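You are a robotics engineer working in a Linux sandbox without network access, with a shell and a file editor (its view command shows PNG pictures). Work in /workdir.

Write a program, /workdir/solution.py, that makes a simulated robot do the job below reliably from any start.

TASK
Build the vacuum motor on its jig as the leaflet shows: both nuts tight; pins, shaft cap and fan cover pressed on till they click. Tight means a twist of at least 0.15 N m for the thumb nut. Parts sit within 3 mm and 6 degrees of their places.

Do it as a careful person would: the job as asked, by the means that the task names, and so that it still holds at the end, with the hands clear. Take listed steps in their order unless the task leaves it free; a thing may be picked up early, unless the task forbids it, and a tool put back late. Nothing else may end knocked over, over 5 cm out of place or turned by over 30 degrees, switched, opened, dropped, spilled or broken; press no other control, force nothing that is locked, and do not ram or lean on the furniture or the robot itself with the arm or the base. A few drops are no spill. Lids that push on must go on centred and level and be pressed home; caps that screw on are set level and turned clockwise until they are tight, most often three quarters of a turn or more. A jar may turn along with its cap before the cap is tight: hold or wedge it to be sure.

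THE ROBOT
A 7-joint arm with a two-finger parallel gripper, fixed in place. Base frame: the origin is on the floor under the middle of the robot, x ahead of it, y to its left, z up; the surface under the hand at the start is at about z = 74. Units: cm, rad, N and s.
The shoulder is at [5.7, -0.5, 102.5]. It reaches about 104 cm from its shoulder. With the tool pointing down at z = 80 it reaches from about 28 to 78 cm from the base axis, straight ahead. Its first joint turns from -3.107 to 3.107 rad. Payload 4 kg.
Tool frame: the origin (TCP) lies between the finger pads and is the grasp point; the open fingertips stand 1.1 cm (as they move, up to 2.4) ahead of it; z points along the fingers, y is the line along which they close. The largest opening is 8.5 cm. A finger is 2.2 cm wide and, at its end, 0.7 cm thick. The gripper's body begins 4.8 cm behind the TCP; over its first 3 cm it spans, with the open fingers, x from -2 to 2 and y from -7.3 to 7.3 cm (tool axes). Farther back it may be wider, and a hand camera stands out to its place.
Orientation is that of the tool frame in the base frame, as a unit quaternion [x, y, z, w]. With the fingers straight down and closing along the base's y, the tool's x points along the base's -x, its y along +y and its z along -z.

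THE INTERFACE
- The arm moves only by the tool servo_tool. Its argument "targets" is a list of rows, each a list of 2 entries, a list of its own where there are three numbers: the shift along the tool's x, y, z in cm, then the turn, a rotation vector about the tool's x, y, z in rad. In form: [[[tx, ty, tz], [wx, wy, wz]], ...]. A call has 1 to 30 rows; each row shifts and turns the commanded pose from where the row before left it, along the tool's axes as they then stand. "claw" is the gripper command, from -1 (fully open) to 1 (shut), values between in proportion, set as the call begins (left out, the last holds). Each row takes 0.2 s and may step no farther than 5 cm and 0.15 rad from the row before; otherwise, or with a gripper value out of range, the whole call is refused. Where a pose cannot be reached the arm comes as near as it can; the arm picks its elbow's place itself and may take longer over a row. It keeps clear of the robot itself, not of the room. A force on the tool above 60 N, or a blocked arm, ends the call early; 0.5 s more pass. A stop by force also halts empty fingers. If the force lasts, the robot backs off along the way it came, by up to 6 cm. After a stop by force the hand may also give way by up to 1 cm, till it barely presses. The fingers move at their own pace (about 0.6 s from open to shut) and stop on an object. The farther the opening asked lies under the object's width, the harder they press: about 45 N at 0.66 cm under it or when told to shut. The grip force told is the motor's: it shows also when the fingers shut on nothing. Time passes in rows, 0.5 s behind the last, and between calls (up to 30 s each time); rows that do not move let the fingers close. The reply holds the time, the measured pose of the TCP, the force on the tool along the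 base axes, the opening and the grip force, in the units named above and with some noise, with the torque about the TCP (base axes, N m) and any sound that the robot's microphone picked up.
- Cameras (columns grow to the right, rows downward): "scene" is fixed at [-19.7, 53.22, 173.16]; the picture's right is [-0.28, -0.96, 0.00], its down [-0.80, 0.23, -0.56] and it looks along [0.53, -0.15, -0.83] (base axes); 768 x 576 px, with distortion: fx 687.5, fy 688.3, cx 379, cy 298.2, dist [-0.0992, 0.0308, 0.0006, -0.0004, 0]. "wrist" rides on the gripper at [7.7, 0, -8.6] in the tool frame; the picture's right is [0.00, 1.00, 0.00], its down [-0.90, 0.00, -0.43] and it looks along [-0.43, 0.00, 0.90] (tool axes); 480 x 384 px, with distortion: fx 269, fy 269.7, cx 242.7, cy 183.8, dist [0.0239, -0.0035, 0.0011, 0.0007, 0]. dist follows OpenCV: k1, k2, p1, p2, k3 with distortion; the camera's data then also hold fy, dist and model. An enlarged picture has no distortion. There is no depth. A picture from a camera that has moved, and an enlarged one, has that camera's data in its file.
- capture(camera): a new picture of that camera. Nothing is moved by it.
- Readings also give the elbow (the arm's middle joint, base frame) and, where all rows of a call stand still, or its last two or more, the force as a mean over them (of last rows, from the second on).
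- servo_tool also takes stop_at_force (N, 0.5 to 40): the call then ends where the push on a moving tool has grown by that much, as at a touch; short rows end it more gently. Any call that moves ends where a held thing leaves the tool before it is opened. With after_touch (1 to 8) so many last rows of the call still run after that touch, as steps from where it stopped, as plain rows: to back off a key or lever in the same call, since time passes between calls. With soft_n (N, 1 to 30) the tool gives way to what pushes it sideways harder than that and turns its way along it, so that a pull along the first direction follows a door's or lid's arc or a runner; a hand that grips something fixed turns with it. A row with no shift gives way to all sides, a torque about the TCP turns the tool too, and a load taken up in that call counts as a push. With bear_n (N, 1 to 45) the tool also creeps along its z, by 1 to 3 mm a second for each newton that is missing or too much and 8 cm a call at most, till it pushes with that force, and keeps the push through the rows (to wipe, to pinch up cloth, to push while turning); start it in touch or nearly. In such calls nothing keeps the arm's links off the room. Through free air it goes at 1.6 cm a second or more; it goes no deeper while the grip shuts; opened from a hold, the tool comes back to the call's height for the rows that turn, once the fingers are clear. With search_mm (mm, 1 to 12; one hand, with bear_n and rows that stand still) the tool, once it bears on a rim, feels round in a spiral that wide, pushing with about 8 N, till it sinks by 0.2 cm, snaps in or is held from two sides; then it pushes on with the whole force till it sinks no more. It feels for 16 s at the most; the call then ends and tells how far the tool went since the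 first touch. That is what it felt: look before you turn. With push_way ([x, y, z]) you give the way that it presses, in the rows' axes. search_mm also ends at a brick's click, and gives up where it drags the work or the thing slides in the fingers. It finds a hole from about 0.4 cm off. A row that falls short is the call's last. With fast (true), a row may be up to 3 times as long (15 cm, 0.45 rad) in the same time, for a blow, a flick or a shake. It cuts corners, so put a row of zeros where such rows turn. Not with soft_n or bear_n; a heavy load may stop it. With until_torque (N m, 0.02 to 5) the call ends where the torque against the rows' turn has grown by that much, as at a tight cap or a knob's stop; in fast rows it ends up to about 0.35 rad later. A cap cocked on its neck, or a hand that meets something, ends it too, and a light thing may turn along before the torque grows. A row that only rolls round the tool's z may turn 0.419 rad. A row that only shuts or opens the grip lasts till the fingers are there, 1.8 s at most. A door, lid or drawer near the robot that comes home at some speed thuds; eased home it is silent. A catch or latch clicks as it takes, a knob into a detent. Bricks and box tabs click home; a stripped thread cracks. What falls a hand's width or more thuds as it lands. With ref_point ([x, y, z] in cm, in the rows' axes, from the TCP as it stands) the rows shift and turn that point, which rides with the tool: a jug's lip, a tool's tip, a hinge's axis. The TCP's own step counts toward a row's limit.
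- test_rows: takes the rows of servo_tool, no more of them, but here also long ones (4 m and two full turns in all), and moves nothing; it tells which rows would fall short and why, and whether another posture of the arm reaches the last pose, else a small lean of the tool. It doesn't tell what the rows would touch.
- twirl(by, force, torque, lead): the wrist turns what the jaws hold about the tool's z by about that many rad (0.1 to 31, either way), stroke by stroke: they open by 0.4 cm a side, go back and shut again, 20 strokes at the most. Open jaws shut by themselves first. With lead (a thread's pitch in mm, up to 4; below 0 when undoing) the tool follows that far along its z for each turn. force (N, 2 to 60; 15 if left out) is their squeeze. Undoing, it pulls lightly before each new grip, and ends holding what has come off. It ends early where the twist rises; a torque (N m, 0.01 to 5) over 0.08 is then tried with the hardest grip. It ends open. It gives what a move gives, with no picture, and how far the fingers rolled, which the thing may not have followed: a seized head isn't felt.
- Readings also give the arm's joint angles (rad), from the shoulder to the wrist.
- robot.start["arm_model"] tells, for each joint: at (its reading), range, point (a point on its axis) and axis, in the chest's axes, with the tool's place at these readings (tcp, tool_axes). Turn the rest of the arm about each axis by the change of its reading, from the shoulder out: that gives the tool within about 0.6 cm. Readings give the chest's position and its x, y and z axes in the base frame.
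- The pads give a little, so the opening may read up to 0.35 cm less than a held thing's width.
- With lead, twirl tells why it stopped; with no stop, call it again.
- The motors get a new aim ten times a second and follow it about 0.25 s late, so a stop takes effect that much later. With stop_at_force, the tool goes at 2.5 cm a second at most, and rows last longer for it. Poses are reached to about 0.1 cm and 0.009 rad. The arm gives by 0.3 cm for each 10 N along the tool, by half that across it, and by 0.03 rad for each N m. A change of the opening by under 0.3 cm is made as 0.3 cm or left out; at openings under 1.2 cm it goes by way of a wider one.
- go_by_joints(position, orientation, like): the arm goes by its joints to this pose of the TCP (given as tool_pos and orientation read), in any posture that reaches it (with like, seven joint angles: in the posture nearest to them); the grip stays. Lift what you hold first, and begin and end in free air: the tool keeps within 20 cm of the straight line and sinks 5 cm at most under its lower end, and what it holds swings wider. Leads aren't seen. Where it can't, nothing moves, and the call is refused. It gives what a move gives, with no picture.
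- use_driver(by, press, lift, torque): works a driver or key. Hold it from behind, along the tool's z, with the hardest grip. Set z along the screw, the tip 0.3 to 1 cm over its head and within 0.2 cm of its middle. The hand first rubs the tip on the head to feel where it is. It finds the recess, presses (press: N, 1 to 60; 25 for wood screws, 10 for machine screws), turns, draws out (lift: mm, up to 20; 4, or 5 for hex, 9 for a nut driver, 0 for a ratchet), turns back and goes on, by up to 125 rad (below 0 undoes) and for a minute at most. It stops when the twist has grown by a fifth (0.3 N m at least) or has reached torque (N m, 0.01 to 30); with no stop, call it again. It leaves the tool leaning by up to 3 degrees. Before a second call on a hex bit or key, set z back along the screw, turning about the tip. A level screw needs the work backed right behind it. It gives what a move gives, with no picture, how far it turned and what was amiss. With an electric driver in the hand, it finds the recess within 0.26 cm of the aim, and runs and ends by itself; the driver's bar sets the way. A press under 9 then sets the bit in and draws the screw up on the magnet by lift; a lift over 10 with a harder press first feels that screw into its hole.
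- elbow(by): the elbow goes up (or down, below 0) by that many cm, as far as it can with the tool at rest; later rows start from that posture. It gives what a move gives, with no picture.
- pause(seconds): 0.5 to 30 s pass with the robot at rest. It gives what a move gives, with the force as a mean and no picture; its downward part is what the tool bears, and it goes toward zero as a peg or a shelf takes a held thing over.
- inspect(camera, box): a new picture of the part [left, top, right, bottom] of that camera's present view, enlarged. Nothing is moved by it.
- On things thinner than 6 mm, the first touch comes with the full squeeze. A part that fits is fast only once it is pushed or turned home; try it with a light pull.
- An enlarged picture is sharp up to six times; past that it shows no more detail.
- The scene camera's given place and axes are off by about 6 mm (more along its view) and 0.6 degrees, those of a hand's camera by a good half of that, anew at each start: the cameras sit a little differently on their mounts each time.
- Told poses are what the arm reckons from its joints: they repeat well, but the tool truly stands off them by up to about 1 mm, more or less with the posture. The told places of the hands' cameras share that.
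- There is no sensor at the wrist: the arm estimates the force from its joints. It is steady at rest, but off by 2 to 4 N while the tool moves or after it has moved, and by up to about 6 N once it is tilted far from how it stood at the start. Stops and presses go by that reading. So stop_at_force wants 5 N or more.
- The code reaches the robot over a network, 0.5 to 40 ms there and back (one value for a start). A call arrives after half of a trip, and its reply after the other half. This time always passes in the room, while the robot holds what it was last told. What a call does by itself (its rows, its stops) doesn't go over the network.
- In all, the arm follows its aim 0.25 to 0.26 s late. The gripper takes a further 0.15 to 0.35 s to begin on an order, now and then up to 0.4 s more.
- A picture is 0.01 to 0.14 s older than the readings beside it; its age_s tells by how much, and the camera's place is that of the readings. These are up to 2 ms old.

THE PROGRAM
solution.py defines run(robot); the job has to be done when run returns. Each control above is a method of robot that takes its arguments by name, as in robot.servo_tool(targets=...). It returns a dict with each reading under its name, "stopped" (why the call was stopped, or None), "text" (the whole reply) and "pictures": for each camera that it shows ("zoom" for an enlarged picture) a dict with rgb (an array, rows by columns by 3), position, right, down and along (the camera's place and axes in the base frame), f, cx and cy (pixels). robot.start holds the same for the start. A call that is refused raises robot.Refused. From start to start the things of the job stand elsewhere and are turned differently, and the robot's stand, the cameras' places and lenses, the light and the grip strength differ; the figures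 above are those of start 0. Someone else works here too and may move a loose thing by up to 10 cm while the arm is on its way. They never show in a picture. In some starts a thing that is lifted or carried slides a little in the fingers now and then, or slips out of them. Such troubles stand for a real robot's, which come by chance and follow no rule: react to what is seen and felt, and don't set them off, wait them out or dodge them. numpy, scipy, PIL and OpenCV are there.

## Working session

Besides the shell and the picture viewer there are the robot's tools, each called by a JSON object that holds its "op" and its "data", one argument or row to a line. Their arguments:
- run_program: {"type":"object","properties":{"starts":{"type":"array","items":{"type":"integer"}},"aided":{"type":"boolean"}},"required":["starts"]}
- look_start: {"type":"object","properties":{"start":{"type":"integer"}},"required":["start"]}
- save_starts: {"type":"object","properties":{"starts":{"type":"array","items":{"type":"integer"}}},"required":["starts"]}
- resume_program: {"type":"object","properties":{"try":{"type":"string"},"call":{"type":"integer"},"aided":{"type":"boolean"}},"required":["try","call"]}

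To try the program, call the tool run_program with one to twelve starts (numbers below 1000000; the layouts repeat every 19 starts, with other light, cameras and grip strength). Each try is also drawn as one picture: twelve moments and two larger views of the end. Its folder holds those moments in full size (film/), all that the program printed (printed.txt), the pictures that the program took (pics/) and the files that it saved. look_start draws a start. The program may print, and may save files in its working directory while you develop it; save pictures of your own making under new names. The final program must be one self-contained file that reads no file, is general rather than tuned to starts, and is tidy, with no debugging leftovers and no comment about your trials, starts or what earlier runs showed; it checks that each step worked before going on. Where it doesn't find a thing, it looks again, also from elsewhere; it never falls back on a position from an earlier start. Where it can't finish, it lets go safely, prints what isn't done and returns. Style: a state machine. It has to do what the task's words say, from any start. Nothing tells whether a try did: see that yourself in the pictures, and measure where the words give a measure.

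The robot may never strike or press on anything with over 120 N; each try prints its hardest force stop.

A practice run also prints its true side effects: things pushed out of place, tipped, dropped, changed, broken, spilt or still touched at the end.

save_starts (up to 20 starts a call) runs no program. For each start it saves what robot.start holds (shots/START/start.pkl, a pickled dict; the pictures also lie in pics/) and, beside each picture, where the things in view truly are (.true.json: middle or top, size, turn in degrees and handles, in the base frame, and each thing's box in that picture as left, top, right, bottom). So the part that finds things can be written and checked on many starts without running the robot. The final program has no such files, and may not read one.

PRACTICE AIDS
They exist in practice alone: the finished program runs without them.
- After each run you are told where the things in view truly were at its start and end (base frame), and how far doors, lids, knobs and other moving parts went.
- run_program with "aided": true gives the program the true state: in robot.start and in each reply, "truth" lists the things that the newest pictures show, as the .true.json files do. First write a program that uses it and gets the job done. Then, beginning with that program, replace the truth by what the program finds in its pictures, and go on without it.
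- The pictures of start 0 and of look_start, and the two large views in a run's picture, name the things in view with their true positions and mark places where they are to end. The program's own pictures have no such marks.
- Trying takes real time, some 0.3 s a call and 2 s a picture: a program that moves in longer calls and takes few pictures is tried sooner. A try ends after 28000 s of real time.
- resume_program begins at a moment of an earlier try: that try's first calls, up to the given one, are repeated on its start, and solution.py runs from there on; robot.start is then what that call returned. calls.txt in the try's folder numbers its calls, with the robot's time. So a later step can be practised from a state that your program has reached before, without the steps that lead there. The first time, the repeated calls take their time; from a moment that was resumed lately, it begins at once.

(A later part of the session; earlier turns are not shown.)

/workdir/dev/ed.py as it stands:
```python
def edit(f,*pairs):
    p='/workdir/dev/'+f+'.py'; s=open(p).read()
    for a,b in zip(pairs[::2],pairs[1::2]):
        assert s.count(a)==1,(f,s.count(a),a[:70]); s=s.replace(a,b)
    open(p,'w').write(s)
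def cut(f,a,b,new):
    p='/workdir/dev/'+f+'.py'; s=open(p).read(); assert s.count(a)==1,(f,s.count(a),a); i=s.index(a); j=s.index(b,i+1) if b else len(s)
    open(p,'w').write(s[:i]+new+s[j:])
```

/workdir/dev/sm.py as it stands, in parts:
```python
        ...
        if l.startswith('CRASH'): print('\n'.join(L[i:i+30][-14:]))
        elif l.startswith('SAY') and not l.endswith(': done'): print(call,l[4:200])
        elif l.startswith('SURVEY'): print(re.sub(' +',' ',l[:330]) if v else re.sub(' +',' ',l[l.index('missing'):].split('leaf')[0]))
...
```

```bash
cd /workdir/dev
sed -i 's/print(call,l\[4:200\])/print(call,l[4:110])/' sm.py; python sm.py 034 | cut -c1-150
```

```text
== 034_start23 done 1 t 470.9
missing ['brush holder'] way [] 
#118 lower bearing: the fingers did not get the bearing
#120 bearing -> mat cost 6.60 w 2.47 tilts 0 0 [52.9 15.7 74.5] [25.5 49.5 74.1] cpu 11.8
#147 lower bearing: the fingers did not get the bearing
#161 lower bearing: the fingers did not get the bearing
#170 lower bearing: the fingers met something on their way to the bearing
#172 bearing -> mat cost 7.03 w 2.47 tilts 0 0 [25.6 49.6 74.4] [21. 52.5 74.1] cpu 13.6
#198 lower bearing: the fingers did not get the bearing
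#210 lower bearing: the fingers did not get the bearing
#220 lower bearing: the fingers did not get the bearing
#222 Not done: lower bearing, stator, rotor, first brush holder, second brush holder, first lock pin, second lo
== 034_start24 done 18 t 2012.8
missing [] way ['thumb nut', 'lock pin'] 
#53 lock pin -> mat cost 7.55 w 1.17 tilts 0 0 [53.4 35.7 75.9] [43.3 55.4 74.5] cpu 33.9
#70 thumb nut -> mat cost 2.38 w 2.14 tilts 15 15 [60.1 32.8 74.8] [36. 54. 74.] cpu 1.2
#129 lower bearing: the bearing doesn't go in
#137 lower bearing: the bearing doesn't go in
#163 servo 4 t 321.0 [52.48, 32.08, 79.61] F [0.1, 0.1, 2.2] o 0.97 q [0.6, 0.8, -0.0, 1.4, 0.0, 0.9, 0.1] stopped in row 4: the force on the tool pas
#174 stator -> mat cost 5.06 w 5.80 tilts 14 14 [44.9 68.7 76.3] [39. 43.5 74. ] cpu 3.8
#182 stator: the fingers did not get the stator
#184 stator -> mat cost 5.61 w 5.80 tilts 14 14 [44.9 68.7 76.3] [39. 43.5 74. ] cpu 3.7
#192 stator: the fingers did not get the stator
#195 stator -> mat cost 6.39 w 5.80 tilts 33 33 [44.9 68.8 76.2] [39. 43.5 74. ] cpu 3.9
#280 rotor: the rotor sits askew
#305 rotor: the rotor sits askew
#356 brush holder -> mat cost 3.36 w 2.00 tilts 15 15 [67. 37.6 74.6] [37.8 46.9 74. ] cpu 7.6
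#401 first lock pin: the lock pin doesn't show under the fingers
#407 search first lock pin] lock pin 
#450 first lock pin: the lock pin doesn't show as it was taken
#848 fan cover: the fan cover sits askew
#928 The motor is built.
== 034_start25 done 8 t 1336.0
missing [] way [] 
#84 lower bearing: the fingers did not get the bearing
#95 lower bearing: the fingers did not get the bearing
#170 rotor -> mat cost 5.96 w 3.96 tilts 0 0 [78.2 -6.7 76. ] [25.3 39.8 76. ] cpu 8.1
#232 brush holder -> mat cost 3.53 w 5.80 tilts 0 0 [44.3 17.8 74.7] [19.5 48.5 74. ] cpu 7.2
#305 lock pin -> mat cost 7.06 w 1.17 tilts 0 0 [71.4 -8.4 74.6] [ 61.1 -11.7 74.6] cpu 66.4
#427 second lock pin: the lock pin has slid too far in the fingers
#429 servo 7 t 847.0 [43.52, 30.9, 85.72] F [-0.2, 0.3, 2.9] o 1.15 q [1.0, 0.6, 0.3, 1.7, 0.1, 0.9, -1.6] stopped in row 7: the force on the tool pas
#443 second lock pin: the lock pin doesn't go in
#452 second lock pin: the lock pin doesn't go in
#462 search second lock pin] lock pin 
#557 fan bracket: the fan bracket doesn't go in
#567 fan bracket: the fan bracket doesn't go in
#577 fan bracket: the fan bracket doesn't go in
#588 fan bracket: the fan bracket doesn't show under the fingers
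#594 fan bracket: the fan bracket doesn't show under the fingers
#600 fan bracket: the fan bracket doesn't show under the fingers
#606 fan bracket: the fan bracket doesn't show under the fingers
#609 Not done: fan bracket, upper bearing, first thumb nut, second thumb nut, spacer, impeller, collar, shaft c
== 034_start26 done 0 t 329.1
missing [] way ['shaft cap'] 
#52 end frame: there is no way to move the shaft cap
#55 end frame: there is no way to move the shaft cap
#58 end frame: there is no way to move the shaft cap
#61 end frame: there is no way to move the shaft cap
#64 end frame: there is no way to move the shaft cap
#67 end frame: there is no way to move the shaft cap
#70 end frame: there is no way to move the shaft cap
#73 Not done: end frame, lower bearing, stator, rotor, first brush holder, second brush holder, first lock pin
== 034_start40 done 6 t 750.8
missing [] way [] 
#198 rotor: the rotor doesn't go in
#213 brush holder -> mat cost 2.72 w 5.80 tilts 0 0 [66.3 27.4 74.7] [30.3 49.9 74. ] cpu 7.3
#216 first brush holder: the brush holder doesn't show under the fingers
#221 search first brush holder] brush holder 
#275 first lock pin: there is no way to move the lock pin
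#278 first lock pin: there is no way to move the lock pin
#281 first lock pin: there is no way to move the lock pin
#284 first lock pin: there is no way to move the lock pin
#287 first lock pin: there is no way to move the lock pin
#290 first lock pin: there is no way to move the lock pin
#293 first lock pin: there is no way to move the lock pin
#296 Not done: first lock pin, second lock pin, fan bracket, upper bearing, first thumb nut, second thumb nut, 
```

```bash
cd /workdir/dev; grep -h -B4 "did not get" ../runs/034_start23/log.txt | grep -E "^FIT|claw': 1.0" | sed -E 's/ +/ /g' | cut -c1-130 | head -9;  grep -h -B5 "did not get" ../runs/034_start2[45]/log.txt | grep -E "^FIT|claw': 1.0" | sed -E 's/ +/ /g' | cut -c1-130 | head -12; grep -h "^SURVEY" ../runs/034_start*/log.txt | cut -c1-110
```

```text
#117 servo 1 {'claw': 1.0} t 219.2 [51.7, 13.89, 77.16] F [0.3, -0.1, 1.3] o 0.0 q [-0.4, 0.9, -0.3, 2.0, -1.2, 0.6, -0.4] stopped
#146 servo 1 {'claw': 1.0} t 284.9 [24.08, 49.53, 77.15] F [-1.6, 1.9, 4.8] o 0.0 q 
#160 servo 1 {'claw': 1.0} t 318.7 [27.55, 49.64, 77.2] F [1.0, -2.5, -0.5] o 0.0 q [0.8, 1.1, -0.0, 1.2, -0.7, 1.3, -0.7] stopped
#197 servo 1 {'claw': 1.0} t 408.2 [19.62, 52.68, 77.17] F [-0.5, 1.0, 4.5] o 0.0 q 
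#209 servo 1 {'claw': 1.0} t 439.1 [22.99, 52.41, 77.21] F [3.0, -1.1, 4.8] o 0.0 q 
#219 servo 1 {'claw': 1.0} t 467.0 [20.15, 53.94, 77.15] F [-0.8, 2.1, 3.5] o 0.0 q 
FIT f0178_054 take stator step [ 0.017 -0.015 0.001 -0. -0. 0.002] borne 0.67 [44.878 68.666 73.956] yaw 45.5 tilt 0.0
#181 servo 1 {'claw': 1.0} t 362.8 [44.83, 68.55, 76.85] F [-0.6, -0.9, 1.7] o 6.45 q 
FIT f0188_056 take stator step [-0.039 0.037 0.002 0. 0. 0.001] borne 0.66 [44.876 68.742 73.952] yaw 45.7 tilt 0.0
#191 servo 1 {'claw': 1.0} t 383.4 [44.77, 68.69, 76.89] F [-0.4, -2.6, 3.0] o 6.45 q 
FIT f0080_015 take bearing step [ 0.082 -0.15 -0.005 -0. -0. -0. ] borne 0.88 [37.651 17.793 74.037] yaw -0.0 tilt 0.0
#83 servo 1 {'claw': 1.0} t 173.2 [37.96, 16.76, 76.99] F [-0.2, -2.9, 6.3] o 0.0 q 
FIT f0091_017 take bearing step [-0.174 0.056 -0.005 0. 0. 0. ] borne 0.84 [37.273 19.062 74.034] yaw -0.0 tilt 0.0
#94 servo 1 {'claw': 1.0} t 205.6 [36.45, 19.76, 76.85] F [-2.2, 2.9, 4.7] o 0.0 q 
SURVEY jig [56.862 24.245 74.081] yaw 135.8 tilt 0.1 err [ 0.227 -0.046 -0.205 -0.012 -0.005 -0.013] missing [
SURVEY jig [52.488 32.055 73.953] yaw 89.8 tilt 0.1 err [ 0.264 -0.37  -0.475  0.001 -0.003  0.001] missing []
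SURVEY jig [46.392 27.935 74.048] yaw 134.7 tilt 0.1 err [-0.297 -0.041 -0.09   0.     0.004  0.   ] missing [
SURVEY jig [60.406 20.851 74.144] yaw 134.4 tilt 0.0 err [-0.168  0.278  0.196 -0.001 -0.     0.012] missing [
SURVEY jig [56.953 24.465 74.037] yaw 134.9 tilt 0.1 err [ 0.325 -0.013 -0.43  -0.002  0.     0.006] missing [
```

```bash
cd /workdir; wc -l dev/m*.py; nproc; free -g
```

```text
    99 dev/m1_geometry.py
    98 dev/m2_shapes.py
   204 dev/m3_parts.py
   238 dev/m4_vision.py
   134 dev/m5_finder.py
   130 dev/m6_hand.py
   136 dev/m7_arm.py
   206 dev/m8_bench.py
   234 dev/m9_plan.py
   174 dev/ma_build.py
   341 dev/mb_job.py
    37 dev/meas.py
    61 dev/meas2.py
    24 dev/meas3.py
    20 dev/meas4.py
     7 dev/mkb.py
    12 dev/mont.py
  2155 total
2
               total        used        free      shared  buff/cache   available
Mem:               3           0           3           0           0           3
Swap:              0           0           0
```

```bash
cd /workdir; cat dev/m1_geometry.py dev/m2_shapes.py dev/m3_parts.py
```

```text
"""Builds the vacuum motor on its jig, step by step as the leaflet shows.

Units are cm, rad and N. A pose is a 4 x 4 matrix; unless a name says otherwise it is in the base frame.
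"""
from copy import copy
from functools import cached_property, lru_cache

import cv2
import numpy as np
from scipy import ndimage
from scipy.spatial.transform import Rotation

X, Y, Z = np.eye(3)


class Trouble(Exception):
    """A step did not go as it should; it may be tried again."""


# ---------------------------------------------------------------- poses

def turn(vector):
    return cv2.Rodrigues(np.asarray(vector, float))[0]


def pose(position=(0, 0, 0), axes=None):
    T = np.eye(4)
    T[:3, 3] = position
    if axes is not None:
        T[:3, :3] = axes
    return T


def shift(x=0.0, y=0.0, z=0.0):
    return pose((x, y, z))


def spin(axis, angle):
    return pose(axes=turn(np.asarray(axis, float) * angle))


def inverse(T):
    return pose(-T[:3, :3].T @ T[:3, 3], T[:3, :3].T)


def carry(T, points):
    return np.asarray(points, float) @ T[:3, :3].T + T[:3, 3]


def nudge(step):
    """The pose made of a shift (the first three numbers) and a rotation vector (the last three)."""
    return pose(step[:3], turn(step[3:]))


def step_of(T):
    return np.concatenate([T[:3, 3], Rotation.from_matrix(T[:3, :3]).as_rotvec()])


def unit(vector):
    return np.asarray(vector, float) / max(np.linalg.norm(vector), 1e-9)


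def wrap(angle, period=2 * np.pi):
    return (angle + period / 2) % period - period / 2


def heading(vector):
    return np.arctan2(vector[1], vector[0])


def level(angle):
    return np.array([np.cos(angle), np.sin(angle), 0.0])


def between(a, b):
    """The least rotation that takes direction a to direction b."""
    axis = np.cross(a, b)
    return turn(unit(axis) * np.arctan2(np.linalg.norm(axis), np.dot(a, b)))


def angle_between(a, b):
    return np.arctan2(np.linalg.norm(np.cross(a, b)), np.dot(a, b))


def apart(A, B):
    return np.linalg.norm(A[:3, 3] - B[:3, 3])


def offsets(place, goal, way):
    """How far a pose is from the goal along the goal's way and across it, and by how much it is tilted."""
    off = inverse(goal) @ place
    height = off[:3, 3] @ way
    return height, np.linalg.norm(off[:3, 3] - height * way), angle_between(off[:3, 2], Z)


def hand_axes(yaw, pitch=0.0):
    """Fingers down with the camera toward yaw, then pitched so that they point toward the camera's side."""
    x = level(yaw)
    return np.column_stack([x, np.cross(-Z, x), -Z]) @ turn(Y * pitch)
from m1_geometry import *


# ---------------------------------------------------------------- shapes

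class Round:
    """A cylinder, tube or cone along z. With top_radius the radius runs from radius at low to that at high."""

    def __init__(self, radius, low, high, colour=None, bore=0.0, at=(0.0, 0.0), top_radius=None):
        self.radius, self.low, self.high, self.colour, self.bore, self.at = radius, low, high, colour, bore, at
        self.slope = 0.0 if top_radius is None else (top_radius - radius) / (high - low)

    def distance(self, points):
        r = np.hypot(points[..., 0] - self.at[0], points[..., 1] - self.at[1])
        z = points[..., 2]
        side = (r - self.radius - self.slope * (z - self.low)) / np.hypot(1.0, self.slope)
        if self.bore:
            side = np.maximum(side, self.bore - r)
        return corner_distance(side, np.maximum(self.low - z, z - self.high))

    def skin(self):
        """Points spread over its outside."""
        heights = np.linspace(self.low, self.high, 2 + int((self.high - self.low) / 0.8))
        rings = [(self.radius + self.slope * (z - self.low), z) for z in heights]
        rings += [(r, z) for radius, z in (rings[0], rings[-1]) for r in np.arange(self.bore + 0.01, radius, 1.0)]
        return np.vstack([circle(r, z, self.at, 4 * int(3 + 1.5 * r))[:, :3] for r, z in rings])


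class Box:
    """A box between the given limits, with its upright corners rounded."""

    def __init__(self, xs, ys, zs, colour=None, corner=0.0):
        limits = np.sort(np.array([xs, ys, zs], float), axis=1)
        self.middle, self.half = limits.mean(1), (limits[:, 1] - limits[:, 0]) / 2
        self.colour, self.corner = colour, corner

    def distance(self, points):
        over = np.abs(points - self.middle) - self.half
        side = corner_distance(over[..., 0] + self.corner, over[..., 1] + self.corner) - self.corner
        return corner_distance(side, over[..., 2])

    def skin(self, spacing=0.8):
        """Points spread over its outside."""
        grid = np.stack(np.meshgrid(*[np.linspace(-1, 1, 2 + int(2 * h / spacing)) for h in self.half]), -1)
        points = grid[np.abs(grid).max(-1) == 1] * self.half
        core = np.clip(points[:, :2], self.corner - self.half[:2], self.half[:2] - self.corner)
        out = points[:, :2] - core
        points[:, :2] = core + out * np.minimum(1, self.corner / (np.linalg.norm(out, axis=1)[:, None] + 1e-9))
        return self.middle + points


def corner_distance(a, b):
    return np.hypot(np.maximum(a, 0), np.maximum(b, 0)) + np.minimum(np.maximum(a, b), 0)


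def distance_to(solids, points):
    """Signed distance from each point to the nearest of the solids."""
    return np.min([solid.distance(points) for solid in solids], axis=0)


def circle(radius, z, at=(0.0, 0.0), count=None, arc=(0.0, 2 * np.pi)):
    """Edge samples, one to a row: a point and the edge's direction there."""
    count = count or int(np.clip(radius * 16, 20, 64))
    a = arc[0] + np.arange(count) / count * (arc[1] - arc[0])
    c, s = np.cos(a), np.sin(a)
    return np.column_stack([at[0] + radius * c, at[1] + radius * s, np.full(count, z), -s, c, np.zeros(count)])


def line(start, end, count=None):
    start, end = np.array(start, float), np.array(end, float)
    count = count or int(np.clip(np.linalg.norm(end - start) * 4, 5, 24))
    along = ((np.arange(count) + 0.5) / count)[:, None]
    return np.hstack([start + along * (end - start), np.tile(unit(end - start), (count, 1))])


def rectangle(xs, ys, z, corner=0.0):
    """The straight parts of a level rectangle's sides."""
    (x0, x1), (y0, y1) = sorted(xs), sorted(ys)
    return np.vstack([line((x0 + corner, y, z), (x1 - corner, y, z)) for y in (y0, y1)]
                     + [line((x, y0 + corner, z), (x, y1 - corner, z)) for x in (x0, x1)])


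def both_ways(edges):
    """The edges and their copy half a turn round z."""
    edges = np.vstack(edges)
    return np.vstack([edges, edges * [-1, -1, 1, -1, -1, 1]])


def placed(T, edges):
    return np.hstack([carry(T, edges[:, :3]), edges[:, 3:] @ T[:3, :3].T])


def flanks(cylinder, eye):
    """The two straight outlines of a cylinder as it is seen from eye."""
    offset = eye[:2] - cylinder.at
    half = np.arccos(min(1.0, cylinder.radius / max(np.linalg.norm(offset), 1e-6)))
    sides = [np.append(cylinder.at, 0) + cylinder.radius * level(heading(offset) + s * half) for s in (-1, 1)]
    return np.vstack([line(p + Z * cylinder.low, p + Z * cylinder.high, 10) for p in sides])
from m2_shapes import *


# ---------------------------------------------------------------- the things on the bench

UPRIGHT, LYING, INVERTED = np.eye(4), spin(Y, np.pi / 2), spin(Y, np.pi)


class Kind:
    """A thing's shape, with its origin on its axis at its foot as the leaflet shows it.

    solids: what it is made of. paint: colour patches on it. edges: what a picture shows of it.
    barrels: its cylinders whose straight outlines show. period: the turn about z after which it looks the same
    (0 for a round thing). rests: the ways in which it may lie, the usual one first.
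    """

    def __init__(self, name, solids, edges, paint=(), barrels=(), period=0.0, rests=(UPRIGHT,)):
        self.name, self.solids, self.paint, self.period = name, list(solids), list(paint), period
        self.edges = np.vstack(edges)
        self.barrels = [self.solids[k] for k in barrels]
        self.skin = np.vstack([solid.skin() for solid in self.solids])
        self.middle = (self.skin.min(0) + self.skin.max(0)) / 2
        self.radius = np.linalg.norm(self.skin - self.middle, axis=1).max()
        self.height = self.skin[:, 2].max()
        self.rests = [self.settled(rest) for rest in rests]

    def settled(self, rest):
        """The rest's pose over a floor at z = 0, with the thing's middle above the origin."""
        x, y, _ = carry(rest, self.middle)
        return shift(-x, -y, -carry(rest, self.skin)[:, 2].min()) @ rest

    def outline(self, eye):
        return np.vstack([self.edges] + [flanks(barrel, eye) for barrel in self.barrels])


class Thing:
    """One thing of a kind, where it was last seen or put."""

    def __init__(self, kind, place):
        self.kind, self.pose = kind, place

    @property
    def middle(self):
        return carry(self.pose, self.kind.middle)

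    @property
    def skin(self):
        return carry(self.pose, self.kind.skin)

    def distance(self, points):
        return distance_to(self.kind.solids, carry(inverse(self.pose), points))


class Assembly:
    """Things that move as one, taken as a kind whose own frame is the base frame."""

    def __init__(self, things):
        self.solids = list(things)
        self.skin = np.vstack([thing.skin for thing in things])
        self.middle = (self.skin.min(0) + self.skin.max(0)) / 2
        self.radius = np.linalg.norm(self.skin - self.middle, axis=1).max()

    def outline(self, eye):
        return np.vstack([placed(thing.pose, thing.kind.outline(carry(inverse(thing.pose), eye)))
                          for thing in self.solids])


def hole(radius, z, at=(0.0, 0.0)):
    return Round(radius, z - 0.1, z + 0.01, "dark", at=at)


PLATE_TOP = 1.4
JIG_PIN = np.array([3.1, -2.9])
ROD = np.array([0.0, 3.5])
PIN_HOLE = np.array([4.7, 0.0])
SCREWS = [(a * 7.8, b * 5.3) for a in (-1, 1) for b in (-1, 1)]
VENTS = [4.7 * level(a)[:2] for a in np.radians([-45, -15, 15, 45])]
SOCKET = np.array([4.71, 0.0])
PIN_RESTS = [(-5.6, 0.0), (-1.2, 0.0)]
SIDES = (-1, 1)

JIG = Kind(
    "jig",
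    [Box((-9, 9), (-6.5, 6.5), (0, PLATE_TOP), "pale", 0.6)]
    + [Round(0.28, PLATE_TOP, 2.6, at=s * JIG_PIN) for s in SIDES],
    [rectangle((-8.98, 8.98), (-6.48, 6.48), 1.34, 1.0)] + [circle(0.2, PLATE_TOP, at, 12) for at in SCREWS],
    barrels=(1, 2), period=np.pi)

STAND = Kind(
    "stand",
    [Box((-7, 7), (-2.2, 2.2), (0, 3.15), "dim", 0.3), Box((-8, 8), (-2.2, 2.2), (0, 0.3), None, 0.3)],
    [rectangle((-7, 7), (-2.19, 2.19), 3.15, 0.4), circle(1.25, 3.13, SOCKET, 40),
     *[circle(0.22, 3.05, at, 14) for at in PIN_RESTS], *[circle(0.32, 3.15, at, 14) for at in PIN_RESTS]],
    paint=[hole(1.2, 3.15, SOCKET)], period=2 * np.pi)

LEAFLET = Kind(
    "leaflet",
    [Box((-21.1, 21.1), (0, 30), (-0.2, 0), "pale")],
    [rectangle((-21.1, 21.1), (0, 30), 0)] + [line((-20, y, 0), (20, y, 0)) for y in (0.8, 9.5, 18.3, 27.0)],
    period=2 * np.pi)
LEAFLET_TILT = spin(X, np.radians(60))

FRAME = Kind(
    "end frame",
    [Round(0.24, 5.2, 11.6, at=s * ROD) for s in SIDES] + [Round(0.5, 0.6, 5.2, at=s * ROD) for s in SIDES]
    + [Box((s * 2.2, s * 5.5), (-1.04, 1.04), (0, 4.16), "dim") for s in SIDES]
    + [Box((-5.68, 5.68), (-4.58, 4.58), (0, 0.6), "dim", 2.9), Round(1.75, 0, 1.52, "dim", bore=1.32)],
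    [both_ways([line((-2.7, 4.58, 0.6), (2.7, 4.58, 0.6), 12), circle(0.313, 0.6, JIG_PIN),
                circle(2.95, 0.6, (2.7, 1.6), 10, (0.1, 1.6)), circle(2.95, 0.6, (-2.7, 1.6), 10, (1.7, 3.2)),
                circle(0.675, 0.6, (2.9, 2.7)), rectangle((2.21, 5.51), (-1.04, 1.04), 4.16),
                circle(0.23, 4.16, PIN_HOLE, 12), circle(0.5, 5.2, ROD, 12), circle(0.145, 11.7, ROD, 8)]),
     circle(1.757, 1.52), circle(1.327, 1.52)],
    barrels=(0, 1, 2, 3), period=np.pi)

BEARING = Kind(
    "bearing",
    [Round(1.235, 0, 0.8, "pale", bore=0.41)],
    [circle(radius, z, count=32) for radius, z in ((1.075, 0.81), (0.656, 0.81), (0.417, 0.72), (1.235, 0.76))],
    paint=[Round(1.075, -0.01, 0.81, "red", bore=0.656), Round(0.4, 0.1, 0.7, "dark")])

STATOR = Kind(
    "stator",
    [Box((-2.9, 2.9), (-4.15, 4.15), (0.8, 3.76), "dim", 1.7), Round(2.9, 0, 4.6, bore=2.2, at=(0, 0))],
    [both_ways([line((2.9, -2.3, 3.77), (2.9, 2.3, 3.77), 14), line((-1, 4.15, 3.77), (1, 4.15, 3.77), 8),
                circle(1.7, 3.77, (1.2, 2.45), 8, (0.2, 1.4)), circle(1.7, 3.77, (-1.2, 2.45), 8, (1.75, 2.95)),
                circle(0.286, 3.73, ROD), circle(2.15, 3.73, count=10, arc=(-0.4, 0.4))])],
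    paint=[Round(2.1, 3.7, 3.8, "dark")]
    + [Round(0.35, 4.0, 4.62, "warm", at=s * 2.58 * level(a)[:2]) for s in SIDES for a in np.linspace(0.8, 2.34, 9)],
    period=np.pi)

ROTOR = Kind(
    "rotor",
    [Round(0.4, 0, 1.18, "pale"), Round(1.19, 1.38, 3.33, "warm"), Round(1.98, 4.55, 7.5, "dim"),
     Round(0.6, 8.9, 9.55, "pale"), Round(0.4, 9.55, 13.8, "pale"), Round(0.6, 1.18, 1.38),
     Round(1.1, 3.33, 4.55, "warm", top_radius=1.75), Round(1.8, 7.5, 8.6, "warm", top_radius=1.5),
     Round(1.5, 8.6, 8.9, top_radius=0.7)],
    [circle(0.36, 0, count=14), circle(1.19, 1.42), circle(1.19, 3.33), circle(1.98, 4.55), circle(1.98, 7.5),
     circle(0.6, 9.55, count=14), circle(0.36, 13.83, count=14)],
    barrels=(0, 1, 2, 3, 4), rests=(LYING,))

HOLDER = Kind(
    "brush holder",
    [Box((-2.7, 0.93), (-0.7, 0.7), (0, 1.4), "warm"), Box((0.93, 2.39), (-1, 1), (0, 1.37), "dark", 0.15),
     Box((-3.41, -2.7), (-0.5, 0.5), (0.2, 1.2), "dim")],
    [rectangle((-2.7, 0.935), (-0.7, 0.7), 1.41, 0.1), rectangle((0.935, 2.39), (-0.995, 0.995), 1.37, 0.2),
     rectangle((-3.41, -2.7), (-0.5, 0.5), 1.2, 0.1), circle(0.267, 1.38)],
    paint=[hole(0.3, 1.4)], period=2 * np.pi)

PIN = Kind(
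    "lock pin",
    [Round(0.585, 1.5, 2.59, "red"), Round(0.197, 0.15, 1.5, "red"), Round(0.05, 0, 0.15, "red", top_radius=0.197)],
    [circle(0.585, 1.5), circle(0.585, 2.52), circle(0.52, 2.59), circle(0.08, 0, count=8)],
    barrels=(0, 1), rests=(LYING,))

BRACKET = Kind(
    "fan bracket",
    [Round(6.39, 1.59, 1.78, "dim"), Round(5.91, 1.78, 2.08, "dim", bore=0.69),
     Round(1.77, 2.08, 2.94, "dim", bore=1.32), Box((-2.9, 2.9), (-4.2, 4.2), (0, 1.59), None, 1.7)],
    [circle(6.395, 1.78), circle(1.773, 2.95), circle(1.322, 2.9), circle(0.69, 2.3),
     both_ways([circle(0.272, 2.09, ROD, 14)] + [circle(0.371, 2.09, at, 12) for at in VENTS])],
    paint=[hole(0.65, 2.3)] + [Round(0.37, 2.0, 2.1, "hole", at=s * at) for s in SIDES for at in VENTS],
    period=np.pi)

NUT = Kind(
    "thumb nut",
    [Round(1.07, 0.8, 1.65, "warm", bore=0.27), Round(0.61, 0, 0.8, "warm", bore=0.27)],
    [circle(1.072, 1.64, count=32), circle(0.273, 1.64), circle(0.613, 0)],
    paint=[Round(0.27, 0.05, 1.6, "dark")], barrels=(0, 1))

SPACER = Kind(
    "spacer",
    [Round(0.85, 0, 0.95, "warm", bore=0.42)],
    [circle(0.85, 0.94, count=32), circle(0.425, 0.93), circle(0.85, 0.05)],
    paint=[Round(0.42, 0.1, 0.9, "dark")], barrels=(0,))

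IMPELLER = Kind(
    "impeller",
    [Round(5.49, 0, 1.0, "pale", bore=1.53), Round(1.78, 1.0, 2.11, bore=1.53), Round(1.53, 0, 0.25, bore=0.42)],
    [circle(5.49, 1.01), circle(1.533, 2.11, count=40), circle(1.78, 2.11), circle(0.42, 0.22)],
    paint=[hole(0.42, 0.25)])

COLLAR = Kind(
    "collar",
    [Round(0.74, 0.17, 0.87, "pale", bore=0.42), Round(1.19, 0, 0.17, "pale", bore=0.42)],
    [circle(1.194, 0.16, count=32), circle(0.428, 0.86), circle(0.73, 0.86)],
    paint=[Round(0.42, 0.1, 0.8, "dark")], barrels=(0,))

CAP = Kind(
    "shaft cap",
    [Round(0.7, 0, 1.8, "warm"), Round(0.7, 1.8, 2.0, "warm", top_radius=0.51)],
    [circle(0.698, 0), circle(0.42, 0), circle(0.51, 2.0), circle(0.698, 1.8)],
    barrels=(0,), rests=(LYING, UPRIGHT))

COVER = Kind(
    "fan cover",
    [Round(6.3, 0, 3.45, bore=2.0), Round(6.15, 3.45, 4.25, "pale", bore=2.0, top_radius=2.3),
     Round(2.17, 4.2, 5.47, bore=1.98)],
    [circle(6.25, 3.5), circle(1.983, 5.5, count=48), circle(2.17, 5.45)],
    paint=[hole(1.6, 5.0)])

SEAL = Kind(
    "inlet seal",
    [Round(2.89, 0.05, 0.92, "blue", bore=2.24)],
    [circle(2.894, 0.9), circle(2.242, 0.9), circle(2.894, 0.12), circle(2.242, 0.12)])
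```

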